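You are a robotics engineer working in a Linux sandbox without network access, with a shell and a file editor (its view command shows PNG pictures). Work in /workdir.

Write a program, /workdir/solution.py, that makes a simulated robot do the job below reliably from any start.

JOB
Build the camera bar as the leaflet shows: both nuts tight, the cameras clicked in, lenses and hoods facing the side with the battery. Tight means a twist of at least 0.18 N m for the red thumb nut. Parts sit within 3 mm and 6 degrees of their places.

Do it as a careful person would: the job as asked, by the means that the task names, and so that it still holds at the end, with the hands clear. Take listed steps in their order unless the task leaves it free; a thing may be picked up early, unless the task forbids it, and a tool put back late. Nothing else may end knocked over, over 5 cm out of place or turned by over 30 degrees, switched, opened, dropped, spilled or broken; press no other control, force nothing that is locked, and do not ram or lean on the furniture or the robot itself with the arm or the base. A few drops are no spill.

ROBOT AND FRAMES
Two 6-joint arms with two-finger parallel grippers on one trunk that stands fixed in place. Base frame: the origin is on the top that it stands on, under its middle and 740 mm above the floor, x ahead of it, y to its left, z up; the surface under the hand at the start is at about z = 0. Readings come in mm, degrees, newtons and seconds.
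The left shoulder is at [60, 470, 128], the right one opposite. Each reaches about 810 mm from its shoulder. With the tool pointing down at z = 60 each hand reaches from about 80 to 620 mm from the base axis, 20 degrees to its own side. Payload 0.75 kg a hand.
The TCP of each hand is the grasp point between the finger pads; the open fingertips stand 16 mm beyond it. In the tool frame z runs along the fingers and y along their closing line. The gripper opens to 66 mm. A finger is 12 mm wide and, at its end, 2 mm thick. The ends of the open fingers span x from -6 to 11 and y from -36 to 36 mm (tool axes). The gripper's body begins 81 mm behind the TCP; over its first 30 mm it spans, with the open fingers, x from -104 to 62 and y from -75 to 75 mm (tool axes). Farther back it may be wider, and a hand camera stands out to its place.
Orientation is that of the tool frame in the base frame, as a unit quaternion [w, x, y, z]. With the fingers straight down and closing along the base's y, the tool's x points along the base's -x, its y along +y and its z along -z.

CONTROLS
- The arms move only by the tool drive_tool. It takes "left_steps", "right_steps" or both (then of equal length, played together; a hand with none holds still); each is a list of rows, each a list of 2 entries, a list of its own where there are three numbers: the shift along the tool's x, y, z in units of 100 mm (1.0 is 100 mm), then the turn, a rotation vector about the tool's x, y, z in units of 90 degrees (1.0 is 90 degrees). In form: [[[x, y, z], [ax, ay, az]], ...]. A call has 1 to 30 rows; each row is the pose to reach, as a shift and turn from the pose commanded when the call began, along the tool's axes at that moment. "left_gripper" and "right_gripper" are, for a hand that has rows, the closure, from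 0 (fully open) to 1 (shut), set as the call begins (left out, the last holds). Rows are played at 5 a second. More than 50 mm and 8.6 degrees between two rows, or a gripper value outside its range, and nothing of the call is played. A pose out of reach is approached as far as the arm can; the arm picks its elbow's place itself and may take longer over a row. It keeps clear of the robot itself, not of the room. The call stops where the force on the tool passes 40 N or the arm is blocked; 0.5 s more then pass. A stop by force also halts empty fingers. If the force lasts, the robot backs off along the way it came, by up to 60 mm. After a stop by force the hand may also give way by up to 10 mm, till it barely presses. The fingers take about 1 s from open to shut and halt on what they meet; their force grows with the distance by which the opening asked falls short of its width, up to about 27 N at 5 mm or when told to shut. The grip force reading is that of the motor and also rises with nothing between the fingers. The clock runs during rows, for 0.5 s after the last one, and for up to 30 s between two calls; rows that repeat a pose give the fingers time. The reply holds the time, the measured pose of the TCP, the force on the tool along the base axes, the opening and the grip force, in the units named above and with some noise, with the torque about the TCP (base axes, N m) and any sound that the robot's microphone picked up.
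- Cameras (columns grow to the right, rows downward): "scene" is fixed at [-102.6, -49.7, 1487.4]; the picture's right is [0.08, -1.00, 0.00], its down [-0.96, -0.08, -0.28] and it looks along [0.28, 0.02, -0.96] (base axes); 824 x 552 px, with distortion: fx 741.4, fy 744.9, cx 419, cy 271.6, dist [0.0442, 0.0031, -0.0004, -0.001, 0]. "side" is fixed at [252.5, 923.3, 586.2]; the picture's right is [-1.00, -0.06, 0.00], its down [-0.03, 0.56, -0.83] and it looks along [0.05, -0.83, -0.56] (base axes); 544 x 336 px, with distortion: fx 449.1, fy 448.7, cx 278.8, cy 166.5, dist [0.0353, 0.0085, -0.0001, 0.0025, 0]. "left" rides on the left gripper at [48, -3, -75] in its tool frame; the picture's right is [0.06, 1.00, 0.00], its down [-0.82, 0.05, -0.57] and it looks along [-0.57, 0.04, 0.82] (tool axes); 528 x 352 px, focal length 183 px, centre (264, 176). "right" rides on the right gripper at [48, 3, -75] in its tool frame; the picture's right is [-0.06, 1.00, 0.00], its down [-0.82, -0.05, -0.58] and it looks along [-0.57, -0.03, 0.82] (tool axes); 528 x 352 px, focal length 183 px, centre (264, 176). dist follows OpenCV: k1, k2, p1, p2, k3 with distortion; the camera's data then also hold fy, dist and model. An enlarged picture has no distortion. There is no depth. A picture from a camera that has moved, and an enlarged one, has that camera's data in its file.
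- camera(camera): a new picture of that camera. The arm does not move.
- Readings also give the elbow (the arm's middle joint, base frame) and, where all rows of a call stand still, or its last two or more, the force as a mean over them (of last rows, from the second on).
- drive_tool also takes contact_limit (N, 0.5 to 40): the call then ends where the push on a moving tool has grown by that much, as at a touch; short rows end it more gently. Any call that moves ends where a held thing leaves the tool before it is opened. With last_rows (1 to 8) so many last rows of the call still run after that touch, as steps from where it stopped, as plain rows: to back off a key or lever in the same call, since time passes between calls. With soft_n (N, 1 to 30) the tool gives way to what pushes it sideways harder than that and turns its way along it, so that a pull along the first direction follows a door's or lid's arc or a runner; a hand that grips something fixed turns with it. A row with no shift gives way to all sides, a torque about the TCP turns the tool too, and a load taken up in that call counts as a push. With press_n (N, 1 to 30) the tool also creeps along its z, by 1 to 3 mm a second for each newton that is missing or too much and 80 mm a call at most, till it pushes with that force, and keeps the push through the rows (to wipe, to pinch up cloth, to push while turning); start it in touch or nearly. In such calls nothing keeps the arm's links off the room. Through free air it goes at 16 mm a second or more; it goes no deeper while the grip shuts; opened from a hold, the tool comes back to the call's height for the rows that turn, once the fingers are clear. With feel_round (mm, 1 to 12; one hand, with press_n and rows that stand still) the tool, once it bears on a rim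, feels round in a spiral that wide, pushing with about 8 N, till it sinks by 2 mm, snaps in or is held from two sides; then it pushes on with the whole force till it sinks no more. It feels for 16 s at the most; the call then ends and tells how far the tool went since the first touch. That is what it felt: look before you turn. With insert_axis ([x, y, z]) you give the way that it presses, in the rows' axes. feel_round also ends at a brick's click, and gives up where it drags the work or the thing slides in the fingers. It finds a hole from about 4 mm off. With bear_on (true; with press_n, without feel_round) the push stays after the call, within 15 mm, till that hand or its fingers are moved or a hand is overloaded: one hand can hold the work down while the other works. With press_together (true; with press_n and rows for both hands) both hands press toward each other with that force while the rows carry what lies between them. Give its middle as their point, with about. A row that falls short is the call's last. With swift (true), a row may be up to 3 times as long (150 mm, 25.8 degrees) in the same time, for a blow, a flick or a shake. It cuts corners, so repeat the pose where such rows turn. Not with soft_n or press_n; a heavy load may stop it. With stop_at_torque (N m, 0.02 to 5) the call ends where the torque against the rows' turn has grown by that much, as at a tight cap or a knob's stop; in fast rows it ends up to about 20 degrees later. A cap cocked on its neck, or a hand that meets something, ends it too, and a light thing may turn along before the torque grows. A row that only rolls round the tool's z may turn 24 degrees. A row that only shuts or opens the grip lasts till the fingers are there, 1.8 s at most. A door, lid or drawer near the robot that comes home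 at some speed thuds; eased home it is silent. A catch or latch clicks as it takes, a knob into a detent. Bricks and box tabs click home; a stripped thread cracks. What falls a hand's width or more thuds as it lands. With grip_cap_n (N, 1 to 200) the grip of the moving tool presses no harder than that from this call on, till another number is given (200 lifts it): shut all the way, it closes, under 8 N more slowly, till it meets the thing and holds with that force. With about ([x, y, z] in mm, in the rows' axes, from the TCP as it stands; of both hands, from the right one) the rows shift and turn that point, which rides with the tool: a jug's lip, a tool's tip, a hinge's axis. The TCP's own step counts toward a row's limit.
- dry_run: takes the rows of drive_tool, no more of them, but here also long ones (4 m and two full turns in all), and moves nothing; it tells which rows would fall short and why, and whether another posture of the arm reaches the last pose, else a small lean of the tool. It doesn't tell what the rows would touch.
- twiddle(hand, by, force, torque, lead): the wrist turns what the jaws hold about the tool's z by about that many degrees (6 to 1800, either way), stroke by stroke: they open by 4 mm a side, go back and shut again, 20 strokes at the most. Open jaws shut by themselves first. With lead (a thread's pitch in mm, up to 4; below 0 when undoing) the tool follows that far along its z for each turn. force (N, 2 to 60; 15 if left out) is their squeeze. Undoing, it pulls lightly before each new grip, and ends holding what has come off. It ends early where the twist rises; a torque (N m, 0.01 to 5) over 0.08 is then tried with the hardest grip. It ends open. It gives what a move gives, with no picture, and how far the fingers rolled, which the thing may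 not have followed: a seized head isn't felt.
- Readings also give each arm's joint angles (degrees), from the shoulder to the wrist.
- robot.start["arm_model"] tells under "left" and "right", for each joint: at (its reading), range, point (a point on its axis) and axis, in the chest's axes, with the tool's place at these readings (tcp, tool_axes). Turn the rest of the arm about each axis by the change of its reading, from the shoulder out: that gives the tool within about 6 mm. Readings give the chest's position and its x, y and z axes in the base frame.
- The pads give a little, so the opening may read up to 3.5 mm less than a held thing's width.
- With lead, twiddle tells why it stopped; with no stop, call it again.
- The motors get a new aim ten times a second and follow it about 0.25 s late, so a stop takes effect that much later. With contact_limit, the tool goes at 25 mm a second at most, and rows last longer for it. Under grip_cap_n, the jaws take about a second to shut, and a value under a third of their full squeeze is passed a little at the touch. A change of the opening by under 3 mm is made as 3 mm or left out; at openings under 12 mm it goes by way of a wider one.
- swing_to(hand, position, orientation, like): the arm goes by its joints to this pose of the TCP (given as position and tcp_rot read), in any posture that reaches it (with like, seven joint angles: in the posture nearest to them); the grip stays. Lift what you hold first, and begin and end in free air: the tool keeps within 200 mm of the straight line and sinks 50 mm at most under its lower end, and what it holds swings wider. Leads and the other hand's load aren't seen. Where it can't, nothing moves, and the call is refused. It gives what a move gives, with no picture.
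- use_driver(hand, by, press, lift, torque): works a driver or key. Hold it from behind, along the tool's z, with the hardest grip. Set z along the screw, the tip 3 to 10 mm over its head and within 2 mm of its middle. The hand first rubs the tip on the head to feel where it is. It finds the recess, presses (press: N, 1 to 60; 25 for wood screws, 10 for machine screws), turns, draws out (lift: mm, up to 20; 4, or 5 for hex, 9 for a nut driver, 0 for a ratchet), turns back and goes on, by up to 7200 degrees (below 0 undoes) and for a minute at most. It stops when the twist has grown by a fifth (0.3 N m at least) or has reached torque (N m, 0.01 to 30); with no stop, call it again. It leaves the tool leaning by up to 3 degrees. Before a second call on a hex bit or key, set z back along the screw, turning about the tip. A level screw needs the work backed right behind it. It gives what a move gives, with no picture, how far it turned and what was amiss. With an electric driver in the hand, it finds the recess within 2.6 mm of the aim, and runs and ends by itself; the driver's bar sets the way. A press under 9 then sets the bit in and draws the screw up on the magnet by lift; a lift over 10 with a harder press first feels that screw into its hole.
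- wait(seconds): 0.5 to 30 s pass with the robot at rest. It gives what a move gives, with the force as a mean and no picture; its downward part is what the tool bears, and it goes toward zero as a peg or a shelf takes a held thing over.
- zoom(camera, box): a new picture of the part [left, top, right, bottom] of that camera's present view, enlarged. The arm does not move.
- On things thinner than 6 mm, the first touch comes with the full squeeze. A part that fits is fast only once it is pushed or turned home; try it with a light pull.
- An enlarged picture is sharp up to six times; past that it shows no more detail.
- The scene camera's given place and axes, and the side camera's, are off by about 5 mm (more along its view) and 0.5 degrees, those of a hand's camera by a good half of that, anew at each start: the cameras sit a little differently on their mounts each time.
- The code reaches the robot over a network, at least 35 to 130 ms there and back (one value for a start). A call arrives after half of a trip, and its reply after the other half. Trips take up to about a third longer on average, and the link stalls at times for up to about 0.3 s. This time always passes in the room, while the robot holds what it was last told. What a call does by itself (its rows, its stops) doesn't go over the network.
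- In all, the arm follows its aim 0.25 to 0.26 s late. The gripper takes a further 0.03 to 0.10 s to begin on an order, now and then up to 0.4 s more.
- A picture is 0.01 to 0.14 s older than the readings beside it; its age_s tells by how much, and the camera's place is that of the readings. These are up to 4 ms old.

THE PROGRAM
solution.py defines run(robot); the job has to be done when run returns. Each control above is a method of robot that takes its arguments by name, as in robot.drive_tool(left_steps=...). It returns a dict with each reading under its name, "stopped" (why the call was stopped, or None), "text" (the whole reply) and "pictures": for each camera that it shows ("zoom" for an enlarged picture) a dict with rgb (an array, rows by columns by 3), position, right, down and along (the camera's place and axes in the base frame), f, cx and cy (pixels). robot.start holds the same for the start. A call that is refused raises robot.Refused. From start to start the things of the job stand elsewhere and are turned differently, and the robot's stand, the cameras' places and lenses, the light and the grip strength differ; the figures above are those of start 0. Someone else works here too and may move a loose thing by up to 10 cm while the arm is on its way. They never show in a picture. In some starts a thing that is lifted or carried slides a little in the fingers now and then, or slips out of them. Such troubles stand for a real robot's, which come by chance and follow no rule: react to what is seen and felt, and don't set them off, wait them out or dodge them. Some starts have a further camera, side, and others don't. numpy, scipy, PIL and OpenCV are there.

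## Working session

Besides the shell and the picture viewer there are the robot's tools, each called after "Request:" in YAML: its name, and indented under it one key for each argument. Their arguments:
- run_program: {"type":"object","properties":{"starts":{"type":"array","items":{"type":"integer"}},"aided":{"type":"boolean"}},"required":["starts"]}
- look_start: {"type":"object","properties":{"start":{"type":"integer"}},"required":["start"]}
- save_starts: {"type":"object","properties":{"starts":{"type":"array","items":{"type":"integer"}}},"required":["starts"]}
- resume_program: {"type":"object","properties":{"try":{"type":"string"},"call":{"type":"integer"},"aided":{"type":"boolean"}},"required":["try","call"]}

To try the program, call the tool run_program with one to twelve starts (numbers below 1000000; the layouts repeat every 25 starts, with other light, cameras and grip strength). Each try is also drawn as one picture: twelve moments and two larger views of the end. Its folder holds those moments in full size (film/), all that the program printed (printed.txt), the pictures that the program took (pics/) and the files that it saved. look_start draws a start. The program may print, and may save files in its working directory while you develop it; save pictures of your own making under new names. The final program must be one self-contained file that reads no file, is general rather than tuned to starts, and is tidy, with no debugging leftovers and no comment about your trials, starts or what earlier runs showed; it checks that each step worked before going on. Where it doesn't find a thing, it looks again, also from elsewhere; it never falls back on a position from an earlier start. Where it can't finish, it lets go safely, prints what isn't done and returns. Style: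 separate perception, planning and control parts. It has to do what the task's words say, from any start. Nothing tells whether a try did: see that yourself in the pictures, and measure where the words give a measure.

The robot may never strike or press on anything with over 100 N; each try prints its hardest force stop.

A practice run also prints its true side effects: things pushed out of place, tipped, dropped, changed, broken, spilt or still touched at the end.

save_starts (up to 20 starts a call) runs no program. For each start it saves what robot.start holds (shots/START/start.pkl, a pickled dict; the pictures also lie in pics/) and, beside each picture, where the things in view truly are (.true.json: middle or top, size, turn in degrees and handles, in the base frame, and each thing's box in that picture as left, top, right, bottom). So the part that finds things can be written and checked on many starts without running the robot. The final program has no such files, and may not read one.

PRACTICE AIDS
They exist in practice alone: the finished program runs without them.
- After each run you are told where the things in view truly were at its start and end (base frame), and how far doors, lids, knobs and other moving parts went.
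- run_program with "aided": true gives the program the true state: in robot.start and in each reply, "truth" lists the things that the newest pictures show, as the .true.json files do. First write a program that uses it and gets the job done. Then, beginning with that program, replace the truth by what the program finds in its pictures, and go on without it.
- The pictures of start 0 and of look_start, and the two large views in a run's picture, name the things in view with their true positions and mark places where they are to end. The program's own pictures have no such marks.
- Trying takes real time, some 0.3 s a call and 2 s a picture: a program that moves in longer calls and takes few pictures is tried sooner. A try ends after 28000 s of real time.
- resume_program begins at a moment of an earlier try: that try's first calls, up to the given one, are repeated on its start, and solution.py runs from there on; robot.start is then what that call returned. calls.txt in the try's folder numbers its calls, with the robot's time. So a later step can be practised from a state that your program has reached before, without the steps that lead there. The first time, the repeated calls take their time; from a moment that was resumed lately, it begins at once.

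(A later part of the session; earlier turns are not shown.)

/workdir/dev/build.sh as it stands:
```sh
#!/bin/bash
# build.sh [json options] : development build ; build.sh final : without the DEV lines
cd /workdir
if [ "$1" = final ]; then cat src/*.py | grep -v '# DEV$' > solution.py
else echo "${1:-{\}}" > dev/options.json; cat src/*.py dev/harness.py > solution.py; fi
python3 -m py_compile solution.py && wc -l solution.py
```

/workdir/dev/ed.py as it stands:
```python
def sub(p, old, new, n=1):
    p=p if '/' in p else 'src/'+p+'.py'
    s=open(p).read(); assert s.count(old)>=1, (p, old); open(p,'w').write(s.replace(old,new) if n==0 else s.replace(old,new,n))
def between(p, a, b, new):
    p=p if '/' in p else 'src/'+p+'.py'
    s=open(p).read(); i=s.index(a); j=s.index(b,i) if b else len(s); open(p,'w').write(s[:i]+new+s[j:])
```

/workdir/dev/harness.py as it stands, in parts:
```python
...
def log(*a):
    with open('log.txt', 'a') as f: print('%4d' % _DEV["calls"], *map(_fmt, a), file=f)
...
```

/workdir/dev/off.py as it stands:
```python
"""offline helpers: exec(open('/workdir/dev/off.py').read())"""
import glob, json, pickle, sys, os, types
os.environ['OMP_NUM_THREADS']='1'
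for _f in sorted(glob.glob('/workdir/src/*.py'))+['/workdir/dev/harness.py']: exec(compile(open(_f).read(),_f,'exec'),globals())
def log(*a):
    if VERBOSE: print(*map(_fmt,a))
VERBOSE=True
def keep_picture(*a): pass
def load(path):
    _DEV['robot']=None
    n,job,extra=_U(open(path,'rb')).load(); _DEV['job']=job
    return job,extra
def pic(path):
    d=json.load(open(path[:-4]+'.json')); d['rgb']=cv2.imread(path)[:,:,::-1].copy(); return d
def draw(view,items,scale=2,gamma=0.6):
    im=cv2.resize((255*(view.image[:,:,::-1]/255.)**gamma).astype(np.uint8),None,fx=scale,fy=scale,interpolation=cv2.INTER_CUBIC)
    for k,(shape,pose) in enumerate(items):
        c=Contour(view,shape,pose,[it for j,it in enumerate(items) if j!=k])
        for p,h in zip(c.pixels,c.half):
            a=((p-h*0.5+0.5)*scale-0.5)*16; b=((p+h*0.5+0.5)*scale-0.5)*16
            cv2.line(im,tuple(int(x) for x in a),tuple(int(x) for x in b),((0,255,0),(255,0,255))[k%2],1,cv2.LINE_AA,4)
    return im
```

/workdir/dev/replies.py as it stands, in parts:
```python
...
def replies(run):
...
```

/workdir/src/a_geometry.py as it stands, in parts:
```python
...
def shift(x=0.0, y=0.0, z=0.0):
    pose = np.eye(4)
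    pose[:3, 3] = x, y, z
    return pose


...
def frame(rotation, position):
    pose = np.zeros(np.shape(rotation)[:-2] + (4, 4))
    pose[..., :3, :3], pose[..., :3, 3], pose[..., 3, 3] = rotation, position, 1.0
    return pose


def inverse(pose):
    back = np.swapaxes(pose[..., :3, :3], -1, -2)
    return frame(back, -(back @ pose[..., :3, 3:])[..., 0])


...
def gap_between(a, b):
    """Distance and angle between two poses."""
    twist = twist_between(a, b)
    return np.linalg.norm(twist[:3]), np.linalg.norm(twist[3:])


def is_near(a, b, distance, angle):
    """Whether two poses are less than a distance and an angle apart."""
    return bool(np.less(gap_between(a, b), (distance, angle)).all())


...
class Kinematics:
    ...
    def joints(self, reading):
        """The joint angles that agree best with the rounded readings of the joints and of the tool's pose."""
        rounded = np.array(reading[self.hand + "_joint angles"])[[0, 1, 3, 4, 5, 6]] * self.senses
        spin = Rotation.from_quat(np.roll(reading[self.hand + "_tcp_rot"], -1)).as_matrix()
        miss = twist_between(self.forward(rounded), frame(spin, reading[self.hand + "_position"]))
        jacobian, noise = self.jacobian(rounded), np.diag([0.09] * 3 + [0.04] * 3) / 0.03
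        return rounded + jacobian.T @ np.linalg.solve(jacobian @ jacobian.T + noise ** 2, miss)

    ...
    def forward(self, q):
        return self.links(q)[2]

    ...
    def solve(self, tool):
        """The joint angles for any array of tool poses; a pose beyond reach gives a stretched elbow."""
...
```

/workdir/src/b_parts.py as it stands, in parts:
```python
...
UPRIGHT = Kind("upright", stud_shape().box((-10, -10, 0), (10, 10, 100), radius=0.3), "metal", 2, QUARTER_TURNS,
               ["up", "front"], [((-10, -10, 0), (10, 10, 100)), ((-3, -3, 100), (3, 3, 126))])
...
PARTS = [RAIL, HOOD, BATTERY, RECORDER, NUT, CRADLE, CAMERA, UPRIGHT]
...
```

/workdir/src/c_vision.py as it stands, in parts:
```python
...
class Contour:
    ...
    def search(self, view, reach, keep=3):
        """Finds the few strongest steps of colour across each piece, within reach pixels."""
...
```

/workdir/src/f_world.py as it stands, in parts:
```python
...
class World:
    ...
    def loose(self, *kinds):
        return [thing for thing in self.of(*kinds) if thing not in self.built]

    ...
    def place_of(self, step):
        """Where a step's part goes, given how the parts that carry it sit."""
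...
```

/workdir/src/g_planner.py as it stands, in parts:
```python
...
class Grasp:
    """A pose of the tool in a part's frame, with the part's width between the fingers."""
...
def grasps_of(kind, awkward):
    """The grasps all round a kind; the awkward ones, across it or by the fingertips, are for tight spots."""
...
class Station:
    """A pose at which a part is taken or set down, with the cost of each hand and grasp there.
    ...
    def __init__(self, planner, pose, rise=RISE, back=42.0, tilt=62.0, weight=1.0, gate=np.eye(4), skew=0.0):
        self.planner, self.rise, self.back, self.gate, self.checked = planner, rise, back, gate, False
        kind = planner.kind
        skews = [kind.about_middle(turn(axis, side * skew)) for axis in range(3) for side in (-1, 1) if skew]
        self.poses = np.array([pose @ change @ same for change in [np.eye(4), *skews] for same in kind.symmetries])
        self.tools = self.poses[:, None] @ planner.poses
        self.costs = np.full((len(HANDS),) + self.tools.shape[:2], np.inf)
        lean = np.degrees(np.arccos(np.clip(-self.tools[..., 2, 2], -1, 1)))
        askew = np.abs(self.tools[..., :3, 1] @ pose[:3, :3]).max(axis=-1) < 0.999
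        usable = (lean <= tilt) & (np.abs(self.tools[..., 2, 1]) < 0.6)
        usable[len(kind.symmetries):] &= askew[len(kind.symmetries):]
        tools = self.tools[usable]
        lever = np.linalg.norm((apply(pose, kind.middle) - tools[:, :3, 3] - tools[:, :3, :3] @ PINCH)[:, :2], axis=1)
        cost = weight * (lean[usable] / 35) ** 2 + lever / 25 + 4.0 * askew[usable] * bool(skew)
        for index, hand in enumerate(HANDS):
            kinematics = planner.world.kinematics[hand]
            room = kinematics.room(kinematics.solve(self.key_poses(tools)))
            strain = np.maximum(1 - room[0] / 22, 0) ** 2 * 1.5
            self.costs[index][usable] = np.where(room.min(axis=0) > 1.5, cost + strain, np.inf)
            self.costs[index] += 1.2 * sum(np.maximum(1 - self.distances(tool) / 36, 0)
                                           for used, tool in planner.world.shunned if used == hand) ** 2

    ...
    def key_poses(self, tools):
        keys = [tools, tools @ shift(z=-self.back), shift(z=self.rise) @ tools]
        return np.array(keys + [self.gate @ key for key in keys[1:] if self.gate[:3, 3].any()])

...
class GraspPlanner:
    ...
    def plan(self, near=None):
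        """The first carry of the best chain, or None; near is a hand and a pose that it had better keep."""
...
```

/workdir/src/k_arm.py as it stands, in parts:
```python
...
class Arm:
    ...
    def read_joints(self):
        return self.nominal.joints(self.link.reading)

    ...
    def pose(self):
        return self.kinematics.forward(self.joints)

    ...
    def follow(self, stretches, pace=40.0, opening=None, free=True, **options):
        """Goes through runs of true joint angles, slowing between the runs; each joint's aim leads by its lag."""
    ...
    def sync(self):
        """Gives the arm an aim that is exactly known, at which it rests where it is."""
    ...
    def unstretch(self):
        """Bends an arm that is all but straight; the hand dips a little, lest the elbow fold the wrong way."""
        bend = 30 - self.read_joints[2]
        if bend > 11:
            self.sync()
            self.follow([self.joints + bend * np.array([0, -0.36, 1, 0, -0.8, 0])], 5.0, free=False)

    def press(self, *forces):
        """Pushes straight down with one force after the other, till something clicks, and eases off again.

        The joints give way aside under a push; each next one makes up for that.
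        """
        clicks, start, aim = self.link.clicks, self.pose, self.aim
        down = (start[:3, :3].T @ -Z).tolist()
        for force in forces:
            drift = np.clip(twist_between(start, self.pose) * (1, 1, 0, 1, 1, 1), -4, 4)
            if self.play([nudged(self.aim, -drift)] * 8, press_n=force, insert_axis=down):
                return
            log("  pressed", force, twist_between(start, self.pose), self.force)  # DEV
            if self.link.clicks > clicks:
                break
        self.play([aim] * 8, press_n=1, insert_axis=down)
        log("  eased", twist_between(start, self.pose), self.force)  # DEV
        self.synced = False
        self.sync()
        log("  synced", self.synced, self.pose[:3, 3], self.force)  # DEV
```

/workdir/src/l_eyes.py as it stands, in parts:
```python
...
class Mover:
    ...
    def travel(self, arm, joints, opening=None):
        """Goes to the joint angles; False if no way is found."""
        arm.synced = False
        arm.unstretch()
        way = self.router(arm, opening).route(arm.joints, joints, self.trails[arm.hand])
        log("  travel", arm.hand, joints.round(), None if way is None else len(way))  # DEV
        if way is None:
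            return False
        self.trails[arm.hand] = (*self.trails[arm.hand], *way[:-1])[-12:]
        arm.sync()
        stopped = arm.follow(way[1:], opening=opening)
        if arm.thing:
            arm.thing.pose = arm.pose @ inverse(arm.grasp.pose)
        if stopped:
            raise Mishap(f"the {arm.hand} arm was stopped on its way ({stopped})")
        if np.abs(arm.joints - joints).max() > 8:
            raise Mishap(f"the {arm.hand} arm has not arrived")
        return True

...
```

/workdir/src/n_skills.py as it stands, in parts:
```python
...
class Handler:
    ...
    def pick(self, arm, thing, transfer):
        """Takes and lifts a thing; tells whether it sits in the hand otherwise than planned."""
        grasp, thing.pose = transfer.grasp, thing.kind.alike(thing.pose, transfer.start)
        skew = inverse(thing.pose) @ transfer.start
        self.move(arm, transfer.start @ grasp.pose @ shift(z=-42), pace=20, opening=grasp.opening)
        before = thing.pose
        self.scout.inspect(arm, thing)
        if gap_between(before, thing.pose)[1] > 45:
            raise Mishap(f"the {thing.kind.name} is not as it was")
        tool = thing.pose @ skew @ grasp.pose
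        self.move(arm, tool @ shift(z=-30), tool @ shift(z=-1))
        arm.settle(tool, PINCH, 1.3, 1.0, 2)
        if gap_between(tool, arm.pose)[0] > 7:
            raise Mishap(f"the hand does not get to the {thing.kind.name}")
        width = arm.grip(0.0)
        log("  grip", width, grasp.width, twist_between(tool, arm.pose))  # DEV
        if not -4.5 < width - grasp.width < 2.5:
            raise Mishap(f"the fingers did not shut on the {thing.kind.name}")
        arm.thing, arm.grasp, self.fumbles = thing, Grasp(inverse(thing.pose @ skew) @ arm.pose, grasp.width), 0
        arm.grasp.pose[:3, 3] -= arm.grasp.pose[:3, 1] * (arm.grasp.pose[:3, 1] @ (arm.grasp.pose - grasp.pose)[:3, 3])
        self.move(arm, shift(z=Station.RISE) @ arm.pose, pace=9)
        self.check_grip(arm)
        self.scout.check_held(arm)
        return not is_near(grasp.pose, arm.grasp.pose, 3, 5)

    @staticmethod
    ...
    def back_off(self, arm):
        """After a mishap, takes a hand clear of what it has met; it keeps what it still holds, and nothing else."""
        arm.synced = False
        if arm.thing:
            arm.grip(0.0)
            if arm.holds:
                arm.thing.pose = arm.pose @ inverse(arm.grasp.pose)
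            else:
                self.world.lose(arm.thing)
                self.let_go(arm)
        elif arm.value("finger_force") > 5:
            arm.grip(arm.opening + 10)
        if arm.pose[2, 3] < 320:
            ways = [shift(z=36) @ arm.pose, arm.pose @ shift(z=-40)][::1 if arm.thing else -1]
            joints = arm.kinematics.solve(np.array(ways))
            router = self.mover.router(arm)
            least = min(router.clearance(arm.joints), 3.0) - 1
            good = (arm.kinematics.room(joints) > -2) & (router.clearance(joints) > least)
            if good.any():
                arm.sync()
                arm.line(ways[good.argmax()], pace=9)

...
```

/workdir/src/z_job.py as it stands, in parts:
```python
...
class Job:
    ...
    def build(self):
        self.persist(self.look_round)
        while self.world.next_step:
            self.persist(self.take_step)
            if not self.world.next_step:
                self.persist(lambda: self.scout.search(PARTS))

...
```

```bash
cd /workdir; for k in 19 20 21 22 23 24; do echo "== $k"; grep -E "MISHAP|NOT DONE" runs/047_start$k/log.txt | cut -c1-200; done; echo; grep -nE "calibration|MISHAP|checkpoint|travel|!" runs/047_start22/log.txt | cut -c1-190 | head -90
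```

```text
== 19
== 20
== 21
== 22
 209 MISHAP the left arm has not arrived 
 213 MISHAP the left arm was stopped on its way (stopped in row 7 (left hand): the force on the tool passed its limit at 40 N (the readings are from after the stop); the commanded pose is now the meas
 264 MISHAP the upright cannot be taken as it lies 
== 23
 971 MISHAP the hood is not as it was 
 992 MISHAP the hood is not as it was 
== 24
 861 MISHAP the hood has slid in the hand 
1109 MISHAP the right hand was stopped (stopped in row 9 (right hand): the held thing left the tool; the commanded pose is now the measured one) 

1:   0   travel left [-8 -5 35 0 30 0] 2
2:   2   travel right [8 -5 35 0 30 0] 2
5:  14   travel left [-37 20 64 -34 92 -24] 2
7:  18   travel left [-44 -4 112 -46 40 -96] 2
9:  22   travel left [-39 -43 132 -16 48 93] 2
11:  27   travel left [-79 -12 88 26 69 141] 2
13:  31   travel left [-116 -30 136 62 78 10] 2
15:  35   travel left [-124 -12 91 38 101 -79] 2
17:  39   travel left [-75 42 31 27 101 96] 4
19:  44   travel left [18 -6 109 -62 110 -26] 2
21:  49   travel left [29 -42 145 -64 106 -15] 2
23:  53   travel left [-8 -5 35 0 30 0] 2
24:  55   travel right [24 17 74 40 98 21] 2
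26:  59   travel right [47 -13 115 23 43 121] 2
28:  63   travel right [61 -16 98 -9 62 -157] 2
30:  68   travel right [69 25 43 -18 99 -152] 2
32:  72   travel right [122 -14 120 -45 86 90] 3
34:  77   travel right [88 -7 73 -16 97 96] 3
36:  81   travel right [18 -43 137 34 54 -113] 3
38:  85   travel right [-26 -40 118 58 96 137] 2
40:  90   travel right [57 30 38 2 100 156] 2
42:  94   travel right [8 -5 35 0 30 0] 2
43:  97 calibration [True, True] 0.84 0.84 (0.13 0.01) [0.52 -0.06 0.09 -0.94 1.77 0.12 -0.74 -3.55 2.51 0.14 -0.22 -0.15 -0.28 0.49 1.48 0.07 0.18 0.01 0.81 0.1 -0.02 -1.64 0.13 -0.39 1.79 
69: 106 == checkpoint upright sim 160 s, real 158 s, cpu 20 s
71: 106   travel right [-31 -33 153 2 50 -10] 3
83: 119   travel right [9 14 105 10 66 -116] 3
93: 129   travel right [8 -5 35 0 30 0] 2
94: 131   travel left [-50 46 43 3 82 -19] 2
108: 145   travel left [-77 17 102 4 51 -19] 3
119: 155   travel left [-28 -7 109 0 78 -117] 3
135: 168   travel left [-56 43 41 0 96 -57] 2
136: 170 == checkpoint over upright sim 273 s, real 259 s, cpu 30 s
159: 192 == checkpoint upright sim 296 s, real 287 s, cpu 33 s
161: 192   travel left [-35 -2 111 19 83 -125] 3
173: 206   travel left [-58 57 21 -12 84 32] 3
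174: 209 MISHAP the left arm has not arrived 
175: 212   travel left [-8 -5 35 0 30 0] 2
176: 213     ! drive_tool stopped in row 7 (left hand): the force on the tool passed its limit at 40 N (the readings are from after the stop); the commanded pose is now the measured one []
177: 213 MISHAP the left arm was stopped on its way (stopped in row 7 (left hand): the force on the tool passed its limit at 40 N (the readings are from after the stop); the commanded pose i
178: 216   travel left [-56 -12 128 -10 53 40] 3
180: 221   travel left [-8 -5 35 0 30 0] 2
199: 232 == checkpoint upright sim 356 s, real 349 s, cpu 41 s
201: 232   travel left [-69 15 95 4 80 14] 2
211: 236   travel left [-8 -5 35 0 30 0] 2
212: 238   travel right [68 25 93 38 29 124] 2
217: 243   travel right [8 -5 35 0 30 0] 2
218: 246   travel left [-69 13 97 4 74 15] 2
223: 250   travel left [-8 -5 35 0 30 0] 2
224: 252   travel right [67 25 94 41 29 121] 2
229: 257   travel right [8 -5 35 0 30 0] 2
230: 260   travel left [-69 13 97 4 74 15] 2
235: 264 MISHAP the upright cannot be taken as it lies 
236: 266   travel left [-8 -5 35 0 30 0] 2
253: 277 == checkpoint upright sim 472 s, real 456 s, cpu 74 s
255: 277   travel right [67 25 94 41 29 121] 2
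260: 282   travel right [73 39 56 4 70 -23] 2
271: 294   travel right [26 18 99 -3 63 -93] 3
279: 304   travel right [4 27 87 34 86 56] 3
293: 318   travel right [28 17 115 65 72 -128] 3
299: 329   travel right [55 9 89 0 82 114] 3
309: 343   travel right [46 42 44 -1 95 23] 3
310: 345 == checkpoint over upright sim 592 s, real 559 s, cpu 93 s
327: 361 == checkpoint rail sim 611 s, real 579 s, cpu 96 s
329: 361   travel right [8 -5 35 0 30 0] 2
330: 363   travel left [-12 6 110 -25 62 91] 2
340: 376   travel left [-53 40 43 -5 76 16] 3
341: 378 == checkpoint over rail sim 641 s, real 605 s, cpu 98 s
362: 398 == checkpoint nut sim 661 s, real 628 s, cpu 100 s
365: 398   travel left [-42 -3 117 5 62 -59] 3
377: 412   travel left [-54 41 39 2 94 -17] 3
378: 414 == checkpoint over nut sim 690 s, real 654 s, cpu 106 s
396: 426   travel left [-53 44 33 0 100 -160] 2
421: 486     ! drive_tool stopped in row 10 (left hand): the torque grew by the amount asked; the commanded pose is now the measured one []
426: 497 == checkpoint nut sim 925 s, real 888 s, cpu 108 s
428: 497   travel left [-45 -12 127 0 65 135] 2
440: 510   travel left [-74 41 62 0 78 -104] 3
447: 521   travel left [-8 -5 35 0 30 0] 2
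448: 524   travel right [71 22 84 0 74 -34] 2
460: 537   travel right [45 43 36 1 101 -37] 3
461: 539 == checkpoint over nut sim 1002 s, real 961 s, cpu 122 s
486: 555   travel right [46 45 30 0 105 -160] 2
495: 573     ! drive_tool stopped in row 25 (right hand): the torque grew by the amount asked; the commanded pose is now the measured one []
521: 651     ! drive_tool stopped in row 8 (right hand): the torque grew by the amount asked; the commanded pose is now the measured one []
527: 666 == checkpoint cradle sim 1295 s, real 1257 s, cpu 125 s
531: 666   travel right [0 32 67 0 81 6] 3
541: 679   travel right [68 26 87 1 67 68] 4
548: 690   travel right [8 -5 35 0 30 0] 2
549: 692   travel left [-71 40 52 -0 87 109] 2
561: 706   travel left [-52 31 58 -0 92 16] 3
562: 708 == checkpoint over cradle sim 1368 s, real 1318 s, cpu 132 s
```

View /workdir/runs/047_start22/film.png

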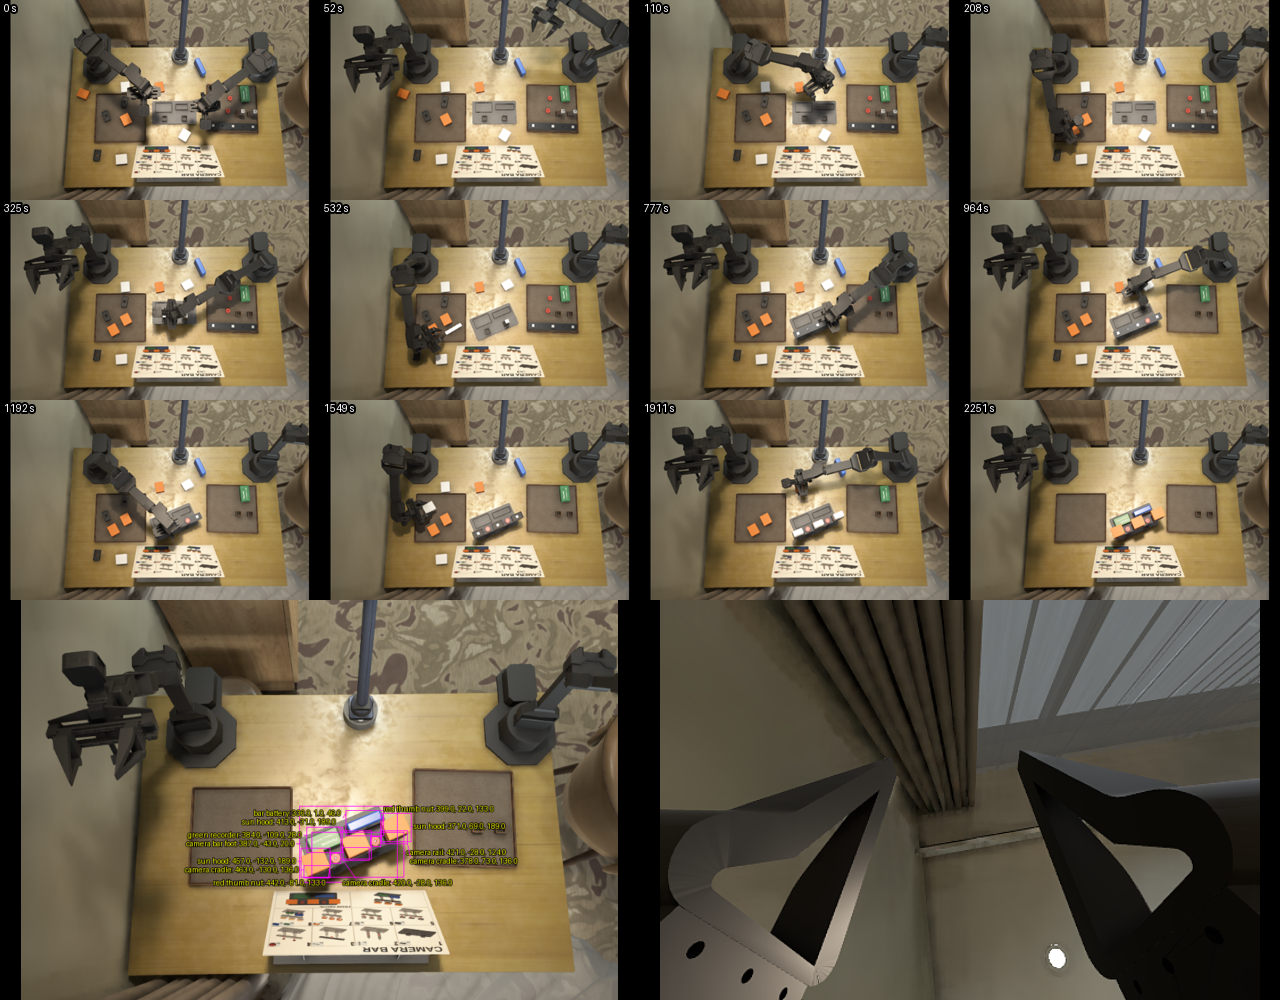

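```bash
cd /workdir && sed -n 159,200p runs/047_start22/log.txt | cut -c1-200; grep -A1 -E "^(20[6-9]|21[0-6]) " runs/047_start22/replies.txt | cut -c1-700
```

```text
 192 == checkpoint upright sim 296 s, real 287 s, cpu 33 s
 192   plan upright [342.13 389.55 67.01] left cost 1.7 last tilt 21/21 end [366 -95 14] w 20
 192   travel left [-35 -2 111 19 83 -125] 3
 196   inspect upright 0.81 67.80 [-0.91 -0.67 0.14 -0.04 0.13 1.56]
 196    neighbour tray 0.60 83.61 [0.82 1.08 0.25 0.08 -0.02 -0.94]
 196    neighbour rail 0.79 35.18 [-0.44 -0.13 -0.03 -0.01 0.01 0.02]
 196   plan upright [341.37 388.92 67.14] left cost 1.9 last tilt 21/21 end [366 -95 14] w 20
 199   inspect upright 0.81 71.02 [0.11 0.35 0.21 -0.02 0.12 -0.38]
 199    neighbour tray 0.65 87.04 [0.13 0.93 -0.54 -0.23 0.02 0.07]
 199    neighbour rail 0.77 39.53 [0.34 0.03 0.18 0.09 -0 0.12]
 200    settle [-0.26 0.2 -3.86 0.22 0.31 0.05]
 201    settle [-0.46 0.14 -2.25 0.25 0.33 -0.06]
 203   grip 19.20 20.00 [0.49 -0.05 0.18 -0.2 -0.23 0.04]
 206   held 0.78 75.80 [-0 0.36 -0.31 -0.45 -0.05 -0.5]
 206   travel left [-58 57 21 -12 84 32] 3
 209 MISHAP the left arm has not arrived 
 212   travel left [-8 -5 35 0 30 0] 2
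 213     ! drive_tool stopped in row 7 (left hand): the force on the tool passed its limit at 40 N (the readings are from after the stop); the commanded pose is now the measured one []
 213 MISHAP the left arm was stopped on its way (stopped in row 7 (left hand): the force on the tool passed its limit at 40 N (the readings are from after the stop); the commanded pose is now the meas
 216   travel left [-56 -12 128 -10 53 40] 3
 221   drawn back 0 [0.12 0.78 3.07 -0.99 -0.81 -0.04]
 221   travel left [-8 -5 35 0 30 0] 2
 232   review build 0.27 [-0.83 -0.47 -0.58 -0.18 -0.48 1.09]
 232   review build 0.34 [43.95 2.61 -0.08 -0.24 -0.32 9.82]
 232   review build 0.83 [52.58 -2.96 0.33 -0.08 -0.27 22.55]
 232   review hood 0.99
 232   review cradle 1.07
 232   review camera 0.93
 232   review cradle 0.97
 232   review rail 1.01
 232   review nut 0.94
 232   review cradle 0.96
 232   review camera 0.87
 232   review nut 0.96
 232   review battery 0.95
 232   review hood 1.10
 232   review hood 1.06
 232   review camera 1.09
 232   review recorder 1.03
 232   found upright 1.12 [209.41 135.89 1.29] [0 1 -0.2]
 232 == checkpoint upright sim 356 s, real 349 s, cpu 41 s
 232   plan upright [209.41 135.89 1.29] left cost 14.7 relay tilt 11/0 end [175 -28 10] w 20
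206 zoom {'camera': 'left', 'box': [26, 35, 501, 352]} 
    1.11 times; it has an f, cx and cy of its own
207 swing_to {'hand': 'left', 'position': [349.42526055287266, 379.2945682298902, 114.8475018112733], 'orientation': [0.15279293636384225, -0.6731303092108409, 0.7172055032583917, 0.0957401248949958], 'like': [30.39698574130602, -2.9822101185472363, 0.0, 118.47718808355981, -21.10084366121663, 71.57511937361993, 124.74903786505078]} 
    time: 316.6 | left_position: [348.7, 379.2, 108.2] | left_tcp_rot: [0.148, -0.672, 0.718, 0.105] | left_wrist_force: [4.2, -3.7, 0.2] | left_ft_torque: [0.14, 0.14, 0.02] | left_width: 19.2 | left_finger_force: 33.0 | left_joint angles: [30.4, -1.8, 0.0, 118.6, -20.9, 71.4, 124.7] | left_elbow: [103.0, 444.9, 429.9] | right_position: [390.5, -425.7, 804.8] | right_tcp_rot: [0.874, -0.026, 0.48, 0.071] | right_wrist_force: [-0.1, 0.4, 0.4] | right_ft_torque: [0.0, 0.03, 0.02] | right_width: 66.0 | right_finger_force: 0.0 | right_joint angles: [7.6, -6.8, 0.0, 34.9, 0.3, 29.5, 1.2] | right_elbow: [82.9, -466.9, 433.0] | chest position: [-0.1, -0.0, 128.2] | chest axes: [[1.0, 0.0, 0.0], [0
208 drive_tool {} 
    time: 323.3 | left_position: [424.4, -50.2, 113.7] | left_tcp_rot: [0.134, 0.698, 0.692, -0.128] | left_wrist_force: [-3.2, 3.7, -0.9] | left_ft_torque: [-0.01, 0.04, -0.06] | left_width: 19.2 | left_finger_force: 32.9 | left_joint angles: [51.0, 55.4, 0.0, 25.0, 13.0, 82.7, -39.3] | left_elbow: [236.9, 251.9, 249.9] | right_position: [390.4, -425.7, 804.9] | right_tcp_rot: [0.874, -0.026, 0.48, 0.071] | right_wrist_force: [0.4, 0.8, 1.1] | right_ft_torque: [0.0, 0.0, 0.0] | right_width: 66.0 | right_finger_force: 0.0 | right_joint angles: [7.6, -6.8, 0.0, 34.9, 0.3, 29.5, 1.2] | right_elbow: [82.9, -466.9, 433.0] | left joints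 allow a turn about the tool's z of: [130.0, -210.0] | chest 
209 drive_tool {} 
    time: 324.9 | left_position: [368.4, -100.7, 105.6] | left_tcp_rot: [0.138, 0.697, 0.692, -0.13] | left_wrist_force: [3.2, -1.7, 4.0] | left_mean force: [-0.03, 0.32, -0.36] | left_ft_torque: [-0.01, -0.09, -0.02] | left_width: 19.2 | left_finger_force: 32.6 | left_joint angles: [58.3, 62.9, 0.0, 11.7, 10.8, 86.4, -31.0] | left_elbow: [214.9, 220.0, 212.0] | right_position: [390.4, -425.7, 804.9] | right_tcp_rot: [0.874, -0.026, 0.48, 0.071] | right_wrist_force: [0.9, 0.8, 0.4] | right_mean force: [0.17, -0.09, 0.71] | right_ft_torque: [0.0, -0.02, 0.0] | right_width: 66.0 | right_finger_force: 0.1 | right_joint angles: [7.6, -6.8, 0.0, 34.9, 0.3, 29.5, 1.2] | right_elbow: [82.9, -466.9,
210 drive_tool {'grip_cap_n': 200.0, 'left_gripper': 1.0} 
    time: 326.3 | left_position: [368.6, -100.8, 105.2] | left_tcp_rot: [0.138, 0.697, 0.691, -0.13] | left_wrist_force: [1.8, -2.8, 0.5] | left_mean force: [2.02, -3.33, 1.68] | left_ft_torque: [-0.07, -0.08, 0.02] | left_width: 19.2 | left_finger_force: 33.0 | left_joint angles: [58.3, 62.9, 0.0, 11.9, 10.8, 86.2, -31.0] | left_elbow: [213.9, 219.8, 211.9] | right_position: [390.4, -425.7, 804.9] | right_tcp_rot: [0.874, -0.026, 0.48, 0.071] | right_wrist_force: [0.6, -1.2, 0.0] | right_mean force: [-0.03, 0.11, 0.16] | right_ft_torque: [-0.01, 0.03, 0.01] | right_width: 66.0 | right_finger_force: 0.0 | right_joint angles: [7.6, -6.8, 0.0, 34.9, 0.3, 29.5, 1.2] | right_elbow: [82.9, -466.9
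211 swing_to {'hand': 'left', 'position': [369.66091235225764, -101.92005838236263, 123.94670278881728], 'orientation': [0.15439658430847034, 0.6959281247749667, 0.6885661554096163, -0.13312546535316194], 'like': [58.292085081350955, 61.294795651345396, 0.0, 11.809753582392801, 10.75025214324342, 85.90315218462322, -31.09512287624665]} 
    time: 327.1 | left_position: [369.0, -101.5, 98.3] | left_tcp_rot: [0.136, 0.697, 0.692, -0.129] | left_wrist_force: [1.0, -2.6, -2.3] | left_ft_torque: [-0.05, 0.01, 0.02] | left_width: 19.2 | left_finger_force: 33.0 | left_joint angles: [58.3, 63.9, 0.0, 11.2, 10.7, 86.2, -31.1] | left_elbow: [215.1, 218.0, 206.9] | right_position: [390.4, -425.7, 804.9] | right_tcp_rot: [0.874, -0.026, 0.48, 0.071] | right_wrist_force: [0.8, 0.1, 0.4] | right_ft_torque: [-0.01, 0.0, 0.0] | right_width: 66.0 | right_finger_force: 0.0 | right_joint angles: [7.6, -6.8, 0.0, 34.9, 0.3, 29.5, 1.2] | right_elbow: [82.9, -466.9, 433.0] | chest position: [-0.1, -0.0, 128.2] | chest axes: [[1.0, 0.0, 0.0], [0.
212 drive_tool {} 
    time: 329.7 | left_position: [370.6, -104.5, 95.0] | left_tcp_rot: [0.156, 0.683, 0.701, -0.137] | left_wrist_force: [-3.7, 8.3, 16.0] | left_mean force: [-3.08, 8.78, 15.9] | left_ft_torque: [0.54, 0.67, -0.29] | left_width: 19.6 | left_finger_force: 33.1 | left_joint angles: [58.3, 55.8, 0.0, 28.6, 11.1, 74.4, -31.2] | left_elbow: [208.0, 229.9, 247.7] | right_position: [390.4, -425.7, 804.9] | right_tcp_rot: [0.874, -0.026, 0.48, 0.071] | right_wrist_force: [0.0, -0.2, 0.9] | right_mean force: [0.09, -0.07, -0.18] | right_ft_torque: [0.0, 0.0, 0.0] | right_width: 66.0 | right_finger_force: 0.0 | right_joint angles: [7.6, -6.8, 0.0, 34.9, 0.3, 29.5, 1.3] | right_elbow: [82.9, -466.9, 4
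213 drive_tool {} 
    time: 331.5 | left_position: [432.2, -86.0, 109.9] | left_tcp_rot: [0.208, 0.611, 0.751, -0.144] | left_wrist_force: [4.5, 10.0, 1.8] | left_ft_torque: [0.02, -0.63, 0.11] | left_width: 20.0 | left_finger_force: 33.1 | left_joint angles: [53.3, 54.2, 0.0, 30.3, 10.6, 68.2, -26.5] | left_elbow: [226.1, 247.1, 255.1] | right_position: [390.5, -425.6, 804.9] | right_tcp_rot: [0.874, -0.026, 0.48, 0.071] | right_wrist_force: [0.2, -1.0, 0.4] | right_ft_torque: [0.06, 0.01, 0.0] | right_width: 66.0 | right_finger_force: 0.1 | right_joint angles: [7.6, -6.8, 0.0, 34.9, 0.3, 29.5, 1.3] | right_elbow: [82.9, -466.9, 433.0] | left joints allow a turn about the tool's z of: [140.0, -200.0] | chest
214 drive_tool {'grip_cap_n': 200.0, 'left_gripper': 1.0} 
    time: 332.8 | left_position: [401.5, -102.5, 109.5] | left_tcp_rot: [0.195, 0.626, 0.739, -0.156] | left_wrist_force: [-7.6, 11.1, -3.3] | left_mean force: [-7.74, 10.53, -2.5] | left_ft_torque: [-0.1, -0.12, 0.08] | left_width: 19.2 | left_finger_force: 32.8 | left_joint angles: [55.9, 54.2, 0.0, 30.3, 11.8, 69.1, -26.3] | left_elbow: [216.1, 240.0, 255.0] | right_position: [390.5, -425.7, 804.8] | right_tcp_rot: [0.874, -0.026, 0.48, 0.071] | right_wrist_force: [1.6, -0.3, 5.8] | right_mean force: [1.99, -0.24, 5.63] | right_ft_torque: [0.0, 0.14, 0.06] | right_width: 66.0 | right_finger_force: 0.1 | right_joint angles: [7.6, -6.8, 0.0, 35.0, 0.3, 29.5, 1.2] | right_elbow: [82.9, -466.
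215 swing_to {'hand': 'left', 'position': [402.5681280252809, -103.31324410284529, 128.89810410514124], 'orientation': [0.21063023726825644, 0.6247948167289872, 0.7345507698785377, -0.16031689433043786], 'like': [55.89600853110922, 52.59680876089496, 0.0, 30.185310564516016, 11.717716107361557, 68.75627757244895, -26.352723634555858]} 
    time: 333.6 | left_position: [401.5, -102.5, 112.0] | left_tcp_rot: [0.195, 0.626, 0.738, -0.157] | left_wrist_force: [-7.4, 9.4, -3.2] | left_ft_torque: [-0.13, -0.03, -0.01] | left_width: 19.2 | left_finger_force: 32.8 | left_joint angles: [55.9, 54.1, 0.0, 29.9, 11.8, 69.5, -26.3] | left_elbow: [216.1, 240.0, 255.0] | right_position: [390.6, -425.6, 804.7] | right_tcp_rot: [0.874, -0.026, 0.48, 0.071] | right_wrist_force: [1.0, 0.1, 5.1] | right_ft_torque: [-0.01, 0.11, 0.02] | right_width: 66.0 | right_finger_force: 0.1 | right_joint angles: [7.6, -6.8, 0.0, 35.0, 0.3, 29.5, 1.2] | right_elbow: [82.9, -466.9, 433.0] | chest position: [-0.1, -0.0, 128.2] | chest axes: [[1.0, 0.0, 0.0]
216 drive_tool {} 
    time: 336.2 | left_position: [401.1, -85.5, 132.7] | left_tcp_rot: [0.189, 0.626, 0.741, -0.155] | left_wrist_force: [9.6, -13.6, 0.9] | left_mean force: [9.45, -13.96, 0.08] | left_ft_torque: [-0.18, -0.1, 0.04] | left_width: 19.2 | left_finger_force: 33.2 | left_joint angles: [55.0, 49.2, 0.0, 35.1, 12.0, 70.1, -26.9] | left_elbow: [213.0, 251.9, 279.1] | right_position: [390.8, -425.6, 804.5] | right_tcp_rot: [0.873, -0.027, 0.481, 0.071] | right_wrist_force: [1.0, -1.0, 4.4] | right_mean force: [1.26, -0.43, 3.93] | right_ft_torque: [-0.02, 0.06, 0.0] | right_width: 66.0 | right_finger_force: 0.0 | right_joint angles: [7.6, -6.9, 0.0, 35.0, 0.3, 29.5, 1.3] | right_elbow: [82.9, -466.
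```

```bash
cd /workdir && grep -l "has not arrived" runs/0[34]*/log.txt; python3 - <<'EOF'
import glob, re, numpy as np, collections
rows=[]
for f in sorted(glob.glob('runs/04[0-7]*/log.txt')):
    L=open(f).read().split('\n'); step=None
    for i,l in enumerate(L):
        m=re.search(r'checkpoint (\w+)',l)
        if m and m.group(1)!='over': step=m.group(1)
        m=re.search(r'travel (\w+) \[([^\]]*)\] (\w+)',l)
        if m and m.group(3)!='None':
            q=np.array(m.group(2).split(),float)
            if q[2]<29: rows.append((f[5:-8], l.split()[0], step, q.astype(int).tolist(), L[i+1].split()[1:4]))
print(len(glob.glob('runs/04[0-7]*/log.txt')))
for r in rows: print(*r)
EOF
```

```text
runs/034_start2/log.txt
runs/034_start9/log.txt
runs/047_start22/log.txt
27
041_start11 247 rail [-57, 49, 25, -9, 94, -144] ['==', 'checkpoint', 'over']
041_start30 187 rail [-57, 49, 23, -8, 95, -145] ['==', 'checkpoint', 'over']
041_start30 1233 camera [56, 47, 23, 11, 92, 152] ['==', 'checkpoint', 'over']
041_start30 1358 hood [-78, 58, 26, 0, 96, -102] ['inspect', 'hood', '0.80']
041_start31 1034 hood [53, 43, 27, 7, 88, -17] ['==', 'checkpoint', 'over']
041_start35 183 upright [-59, 56, 24, -12, 82, 31] ['==', 'checkpoint', 'over']
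041_start35 256 nut [-57, 49, 23, -3, 109, 121] ['==', 'checkpoint', 'over']
041_start35 923 battery [-17, 55, 25, -15, 98, -100] ['inspect', 'battery', '0.86']
041_start50 241 rail [-61, 47, 28, 9, 100, -61] ['==', 'checkpoint', 'over']
041_start50 383 nut [-55, 49, 25, 7, 93, 154] ['==', 'checkpoint', 'over']
041_start50 621 cradle [57, 50, 28, -25, 85, -126] ['==', 'checkpoint', 'over']
041_start50 713 camera [8, 17, 26, 61, 16, -31] ['shown', '0.84', '[2.51']
041_start59 747 hood [55, 43, 24, 13, 97, 142] ['==', 'checkpoint', 'over']
041_start9 788 hood [55, 45, 20, 14, 98, 142] ['==', 'checkpoint', 'over']
045_start13 186 rail [-55, 48, 27, -6, 91, 24] ['==', 'checkpoint', 'over']
045_start13 1011 hood [56, 40, 28, -7, 105, -137] ['==', 'checkpoint', 'over']
045_start13 1083 recorder [-71, 59, 27, 17, 75, 10] ['==', 'checkpoint', 'over']
045_start14 172 upright [-60, 51, 28, -11, 81, 29] ['==', 'checkpoint', 'over']
045_start14 214 rail [-60, 49, 23, -5, 99, -152] ['==', 'checkpoint', 'over']
045_start17 231 rail [-53, 47, 28, -4, 101, 38] ['==', 'checkpoint', 'over']
045_start17 973 hood [65, 45, 25, -28, 98, 61] ['==', 'checkpoint', 'over']
045_start18 242 rail [-69, 49, 25, 15, 105, 99] ['==', 'checkpoint', 'over']
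045_start18 295 nut [-58, 47, 26, 0, 101, -160] ['build', '0.71', '337.22']
045_start18 426 nut [-70, 46, 28, 0, 104, -160] ['build', '0.76', '310.82']
045_start18 802 hood [44, 44, 26, 26, 96, 124] ['==', 'checkpoint', 'over']
047_start19 246 nut [-56, 47, 28, 0, 101, 2] ['==', 'checkpoint', 'over']
047_start19 263 nut [-56, 46, 28, 0, 102, -160] ['build', '0.71', '361.07']
047_start19 876 hood [53, 41, 24, 2, 115, -129] ['==', 'checkpoint', 'over']
047_start20 178 upright [-62, 50, 28, -3, 97, 28] ['==', 'checkpoint', 'over']
047_start20 892 hood [65, 43, 24, -9, 109, -118] ['==', 'checkpoint', 'over']
047_start22 206 upright [-58, 57, 21, -12, 84, 32] ['MISHAP', 'the', 'left']
047_start23 865 camera [84, 58, 28, 4, 92, -66] ['held', '0.84', '86.86']
047_start24 846 hood [61, 41, 26, 6, 105, -34] ['==', 'checkpoint', 'over']
047_start24 1051 battery [82, 53, 25, 9, 98, -66] ['inspect', 'battery', '0.84']
```

```bash
cd /workdir && python3 - <<'EOF'
import glob, re, numpy as np
# lowest elbow read in any reply, per run
for f in sorted(glob.glob('runs/04[0-7]*/replies.txt')):
    s=open(f).read()
    out=[]
    for m in re.finditer(r'^(\d+) (\w+) .*\n\s+(time.*)$', s, re.M):
        for h in ('left','right'):
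            j=re.search(h+r'_joint angles: \[([^\]]*)\]', m.group(3))
            if j:
                q=[float(x) for x in j.group(1).split(',')]
                if q[3]<22: out.append((int(m.group(1)),h[0],q[1],q[3]))
    print(f[5:-12], len(out), out[:1], min(out,key=lambda o:o[3]) if out else '')
EOF
cat dev/plansim.py | head -70
```

```text
040_start9 0 [] 
041_start11 0 [] 
041_start26 0 [] 
041_start28 0 [] 
041_start30 0 [] 
041_start31 0 [] 
041_start32 0 [] 
041_start35 3 [(258, 'l', 50.3, 21.7)] (276, 'l', 52.8, 14.9)
041_start50 2 [(292, 'l', 48.6, 21.7)] (295, 'l', 48.8, 20.7)
041_start59 0 [] 
041_start9 8 [(794, 'r', 48.1, 16.3)] (802, 'r', 49.5, 12.9)
042_start30 3 [(324, 'l', 52.7, 16.7)] (324, 'l', 52.7, 16.7)
043_start50 0 [] 
044_start50 0 [] 
045_start13 9 [(1, 'l', 50.1, 12.4)] (1, 'l', 50.1, 12.4)
045_start14 0 [] 
045_start15 0 [] 
045_start16 0 [] 
045_start17 0 [] 
045_start18 0 [] 
046_start15 0 [] 
047_start19 0 [] 
047_start20 0 [] 
047_start21 0 [] 
047_start22 3 [(209, 'l', 62.9, 11.7)] (211, 'l', 63.9, 11.2)
047_start23 0 [] 
047_start24 0 [] 
exec(open('/workdir/dev/off.py').read())
import time
VERBOSE=False
KN={'camera bar foot':FOOT,'upright':UPRIGHT,'camera rail':RAIL,'camera cradle':CRADLE,'sun hood':HOOD,'bar battery':BATTERY,'green recorder':RECORDER,'red thumb nut':NUT,'bar camera':CAMERA}
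def make(seed):
    rng=np.random.default_rng(seed); k=seed%13
    st=pickle.load(open(f'/workdir/shots/{k}/start.pkl','rb'))
    class R: start=st
    job=Job(R); w=job.world; w.surveyed=True; job.mover.margins=dict.fromkeys(HANDS,0.0)
    T={}
    for f in glob.glob(f'/workdir/shots/{k}/pics/*.true.json'):
        for t in json.load(open(f))['things']: T[(t['name'],tuple(t['centre']))]=t
    T=list(T.values()); wide=k in (2,3,4,5,10,11); w.side=635 if wide else 585
    ft=[t for t in T if 'foot' in t['name']][0]
    up=[t for t in T if t['name']=='upright']; yl=np.mean([t['centre'][1] for t in up])-66
    w.add(TRAY,shift(358,yl)); w.add(TRAY,shift(365,yl-607)); w.add(LEAFLET,shift(520,ft["centre"][1]))
    def free(kind,pose,c): 
        fixed=Boxes.join(w.obstacles()[1:],*(a.base() for a in w.kinematics.values()))
        fixed=fixed[fixed.poses[:,2,3]+fixed.halves[:,2]>TRAY_FLOOR+1]
        return kind.boxes.at(pose).clearance(fixed)>c
    pose=shift(*ft['centre'][:2])@turn(2,ft['yaw'])
    while seed>=13:
        pose=shift(rng.uniform(240,370),rng.uniform(-80,50))@turn(2,-90*rng.integers(3)+rng.uniform(-1,1)*rng.choice([4,23]))
        if free(FOOT,pose,4): break
    w.add(FOOT,pose); later=[]
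    def rest(kind):
        if kind is not CAMERA: return 'up'
        return rng.choice(['front','front','up'])
    def put(kind,x,y,yaw,r):
        p=kind.resting(r,x,y,w.level_at((x,y,0)),yaw)
        if kind is CAMERA and r=='front' and rng.random()<0.5: p=p@kind.lookalikes[3]
        return p
    for t in T:
        kind=KN[t['name']]
        if kind is FOOT: continue
        if seed>=13 and t['foot_top_z'][0]<1: later.append(kind); continue
        p=put(kind,*t['centre'][:2],t['yaw'],'front' if t['tilt']>45 else 'up')
        w.add(kind,p)
        if kind is UPRIGHT: w.add(HOLDER,p)
    for kind in later+[CAMERA]*(3-later.count(CAMERA)-len(w.of(CAMERA))):
        while True:
            x,y=rng.uniform(45,670),rng.uniform(-w.side+50,60) if kind in (CRADLE,CAMERA,HOOD) else rng.uniform(-130,545)
            p=put(kind,x,y,rng.uniform(0,360),rest(kind))
            d=min(np.hypot(x-60,y-s) for s in (470,-470))
            if free(kind,p,5) and 150<d<650: w.add(kind,p); break
    return job
def simulate(seed):
    job=make(seed); w=job.world; h=job.handler; t0=time.time(); out=[]; 
    P=job.mover.parked_bodies()
    for step in w.steps:
        n=0
        def aside(thing):
            tr=h.plan(w.last_step(thing.kind),thing); out.append('aside-%s%s'%(thing.kind.name[:3],'' if tr else '-NONE'))
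            if tr: thing.pose=tr.end; assert not tr.last
            return bool(tr)
        h.set_aside=aside; h.clear_way(step)
        try: h.choose(step) if 0 else None
        except Mishap: pass
        try: thing,tr=h.choose(step)
        except Mishap as m:
            out.append('FAIL %s %s'%(step.kind.name,[(t.middle.round().tolist(),t.pose[2,:3].round().tolist()) for t in w.loose(step.kind)]))
            pickle.dump(0,open('/dev/null','wb')); 
            if STOP: return job,step
            thing=w.loose(step.kind)[0]; tr=None
        while tr:
            k=w.kinematics[tr.hand]; obs=Boxes.join(w.obstacles(),P[tr.hand]); tool=tr.start@tr.grasp.pose
            if Router(k,gripper_boxes(tr.grasp.opening),obs).route(job.mover.PARKED[tr.hand],k.solve(tool@shift(z=-42))) is None: out.append('NOWAY to '+step.kind.name)
            obs=Boxes.join(w.obstacles(thing),P[tr.hand])
            end=(w.gate_of(step)@shift(z=step.depth+10) if tr.last else shift(z=34))@tr.end@tr.grasp.pose
            rt=Router(k,Boxes.join(gripper_boxes(tr.grasp.width),thing.kind.boxes.at(inverse(tr.grasp.pose))),obs); a,b=k.solve(shift(z=34)@tool),k.solve(end)
```

```bash
cd /workdir && cat > /tmp/e.py <<'EOF'
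exec(open('dev/ed.py').read())
sub('g_planner', '''            room = kinematics.room(kinematics.solve(self.key_poses(tools)))
            strain = np.maximum(1 - room[0] / 22, 0) ** 2 * 1.5
''', '''            joints = kinematics.solve(self.key_poses(tools))
            room, stretch = kinematics.room(joints), np.maximum(33 - joints[..., 2].min(axis=0), 0)
            strain = np.maximum(1 - room[0] / 22, 0) ** 2 * 1.5 + (stretch / 6) ** 2
''')
sub('n_skills', '''        """Takes and lifts a thing; tells whether it sits in the hand otherwise than planned."""''',
 '''        """Takes and lifts a thing; tells whether it sits in the hand in a way that calls for a new plan."""''')
sub('n_skills', '''        return not is_near(grasp.pose, arm.grasp.pose, 3, 5)
''', '''        over_end = arm.kinematics.solve(shift(z=Station.RISE) @ transfer.end @ arm.grasp.pose)
        return not is_near(grasp.pose, arm.grasp.pose, 3, 5) or arm.kinematics.room(over_end) < 0
''')
sub('n_skills', '''            ways = [shift(z=36) @ arm.pose, arm.pose @ shift(z=-40)][::1 if arm.thing else -1]
''', '''            arm.unstretch()
            ways = [shift(z=36) @ arm.pose, arm.pose @ shift(z=-40)][::1 if arm.thing else -1]
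            ways.append(arm.kinematics.forward(arm.joints + (0, -4, 0, 0, 4, 0)))
''')
between('k_arm', '''        """Bends an arm that is all but straight;''', '''    def press(self''', '''        """Bends an arm that is all but straight; the hand dips at first, lest the elbow fold the wrong way."""
        bend = 19 - self.read_joints[2]
        if bend > 0:
            self.sync()
            dipped = self.joints + bend * np.array([0, -0.36, 1, 0, -0.8, 0])
            self.follow([[dipped, dipped + (0, -7.5, 11, 0, -4, 0)]], 5.0, free=False)

''')
EOF
python3 /tmp/e.py; cat > dev/s_stretch.py <<'EOF'
def script(job, extra):
    w, arm = job.world, job.arms["left"]; step = w.next_step
    thing = w.loose(UPRIGHT)[0]
    end = w.place_of(step)
    thing.pose = shift(*end[:2, 3], 0) @ frame(end[:3, :3], 0)
    g = min(grasps_of(UPRIGHT, False), key=lambda g: g.cost + min(gap_between(shift(z=20) @ end @ s @ g.pose, arm.pose)[1] for s in UPRIGHT.symmetries) / 3)
    arm.thing, arm.grasp = thing, Grasp(g.pose, g.width); thing.pose = arm.pose @ inverse(g.pose)
    log("held at", thing.pose[:3, 3], thing.pose[:3, 2], arm.joints)
    job.handler.back_off(arm)
    log("backed off", (arm.pose @ inverse(g.pose))[:3, 3], arm.joints, arm.force)
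    job.scout.search(PARTS)
    job.build()
EOF
dev/build.sh '{"stop":"rail","resume":"/workdir/runs/047_start22/state/192.pkl","script":"/workdir/dev/s_stretch.py","pictures":true}'; grep -n "" runs/047_start22/calls.txt | sed -n 207,213p | cut -c1-120
```

```text
3224 solution.py
207:207 316.6 s swing_to
208:208 323.3 s drive_tool
209:209 324.9 s drive_tool
210:210 326.3 s drive_tool
211:211 327.1 s swing_to
212:212 329.7 s drive_tool
213:213 331.5 s drive_tool
```

Request:
resume_program:
  try: "047_start22"
  call: 209

```text
start 22: the program ran to its end; ended at 359 s after 11 calls; force stops 0; side effects: cb post0 is still touched; picture: runs/048_start22/film.png
truly, at the start (base frame, mm): camera bar foot middle [335.0, -40.0, 20.0], turned -90.0 degrees; upright middle [348.0, 388.0, 67.0], turned -92.0 degrees; upright middle [346.0, 323.0, 67.0], turned -92.0 degrees; camera rail middle [416.0, 285.0, 15.0], turned -92.0 degrees; camera cradle middle [566.0, -468.0, 10.0], turned 174.0 degrees; sun hood middle [189.0, -124.0, 14.0], turned -169.0 degrees; camera cradle middle [271.0, -324.0, 14.0], turned -10.0 degrees; sun hood middle [374.0, -312.0, 18.0], turned 27.0 degrees; camera cradle middle [352.0, -425.0, 14.0], turned -159.0 degrees; sun hood middle [224.0, -560.0, 14.0], turned -112.0 degrees; bar battery middle [77.0, 113.0, 32.0], turned 113.0 degrees; green recorder middle [231.0, 364.0, 18.0], turned -178.0 degrees; red thumb nut middle [329.0, 265.0, 12.0], turned -178.0 degrees; red thumb nut middle [256.0, 281.0, 12.0], turned 98.0 degrees; bar camera middle [186.0, -320.0, 14.0], turned -85.0 degrees; bar camera middle [463.0, 14.0, 14.0], turned -122.0 degrees
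truly, at the end (base frame, mm): camera bar foot middle [335.0, -40.0, 20.0], turned -90.0 degrees; upright middle [391.0, 73.0, 220.0], turned 94.0 degrees; upright middle [371.0, 16.0, 77.0], turned -180.0 degrees; camera rail middle [416.0, 285.0, 15.0], turned -92.0 degrees; camera cradle middle [566.0, -468.0, 10.0], turned 174.0 degrees; sun hood middle [189.0, -124.0, 14.0], turned -169.0 degrees; camera cradle middle [271.0, -324.0, 14.0], turned -10.0 degrees; sun hood middle [374.0, -312.0, 18.0], turned 27.0 degrees; camera cradle middle [352.0, -425.0, 14.0], turned -159.0 degrees; sun hood middle [432.0, -381.0, 18.0], turned 30.0 degrees; bar battery middle [77.0, 113.0, 32.0], turned 113.0 degrees; green recorder middle [231.0, 364.0, 18.0], turned -178.0 degrees; red thumb nut middle [329.0, 265.0, 12.0], turned -178.0 degrees; red thumb nut middle [256.0, 281.0, 12.0], turned 98.0 degrees; bar camera middle [186.0, -320.0, 14.0], turned -85.0 degrees; bar camera middle [176.0, 39.0, 14.0], turned -150.0 degrees
Stopped: the left arm has not arrived. Not built in: upright, rail, nut, nut, cradle, cradle, cradle, camera, camera, camera, hood, hood, hood, recorder, battery.
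```

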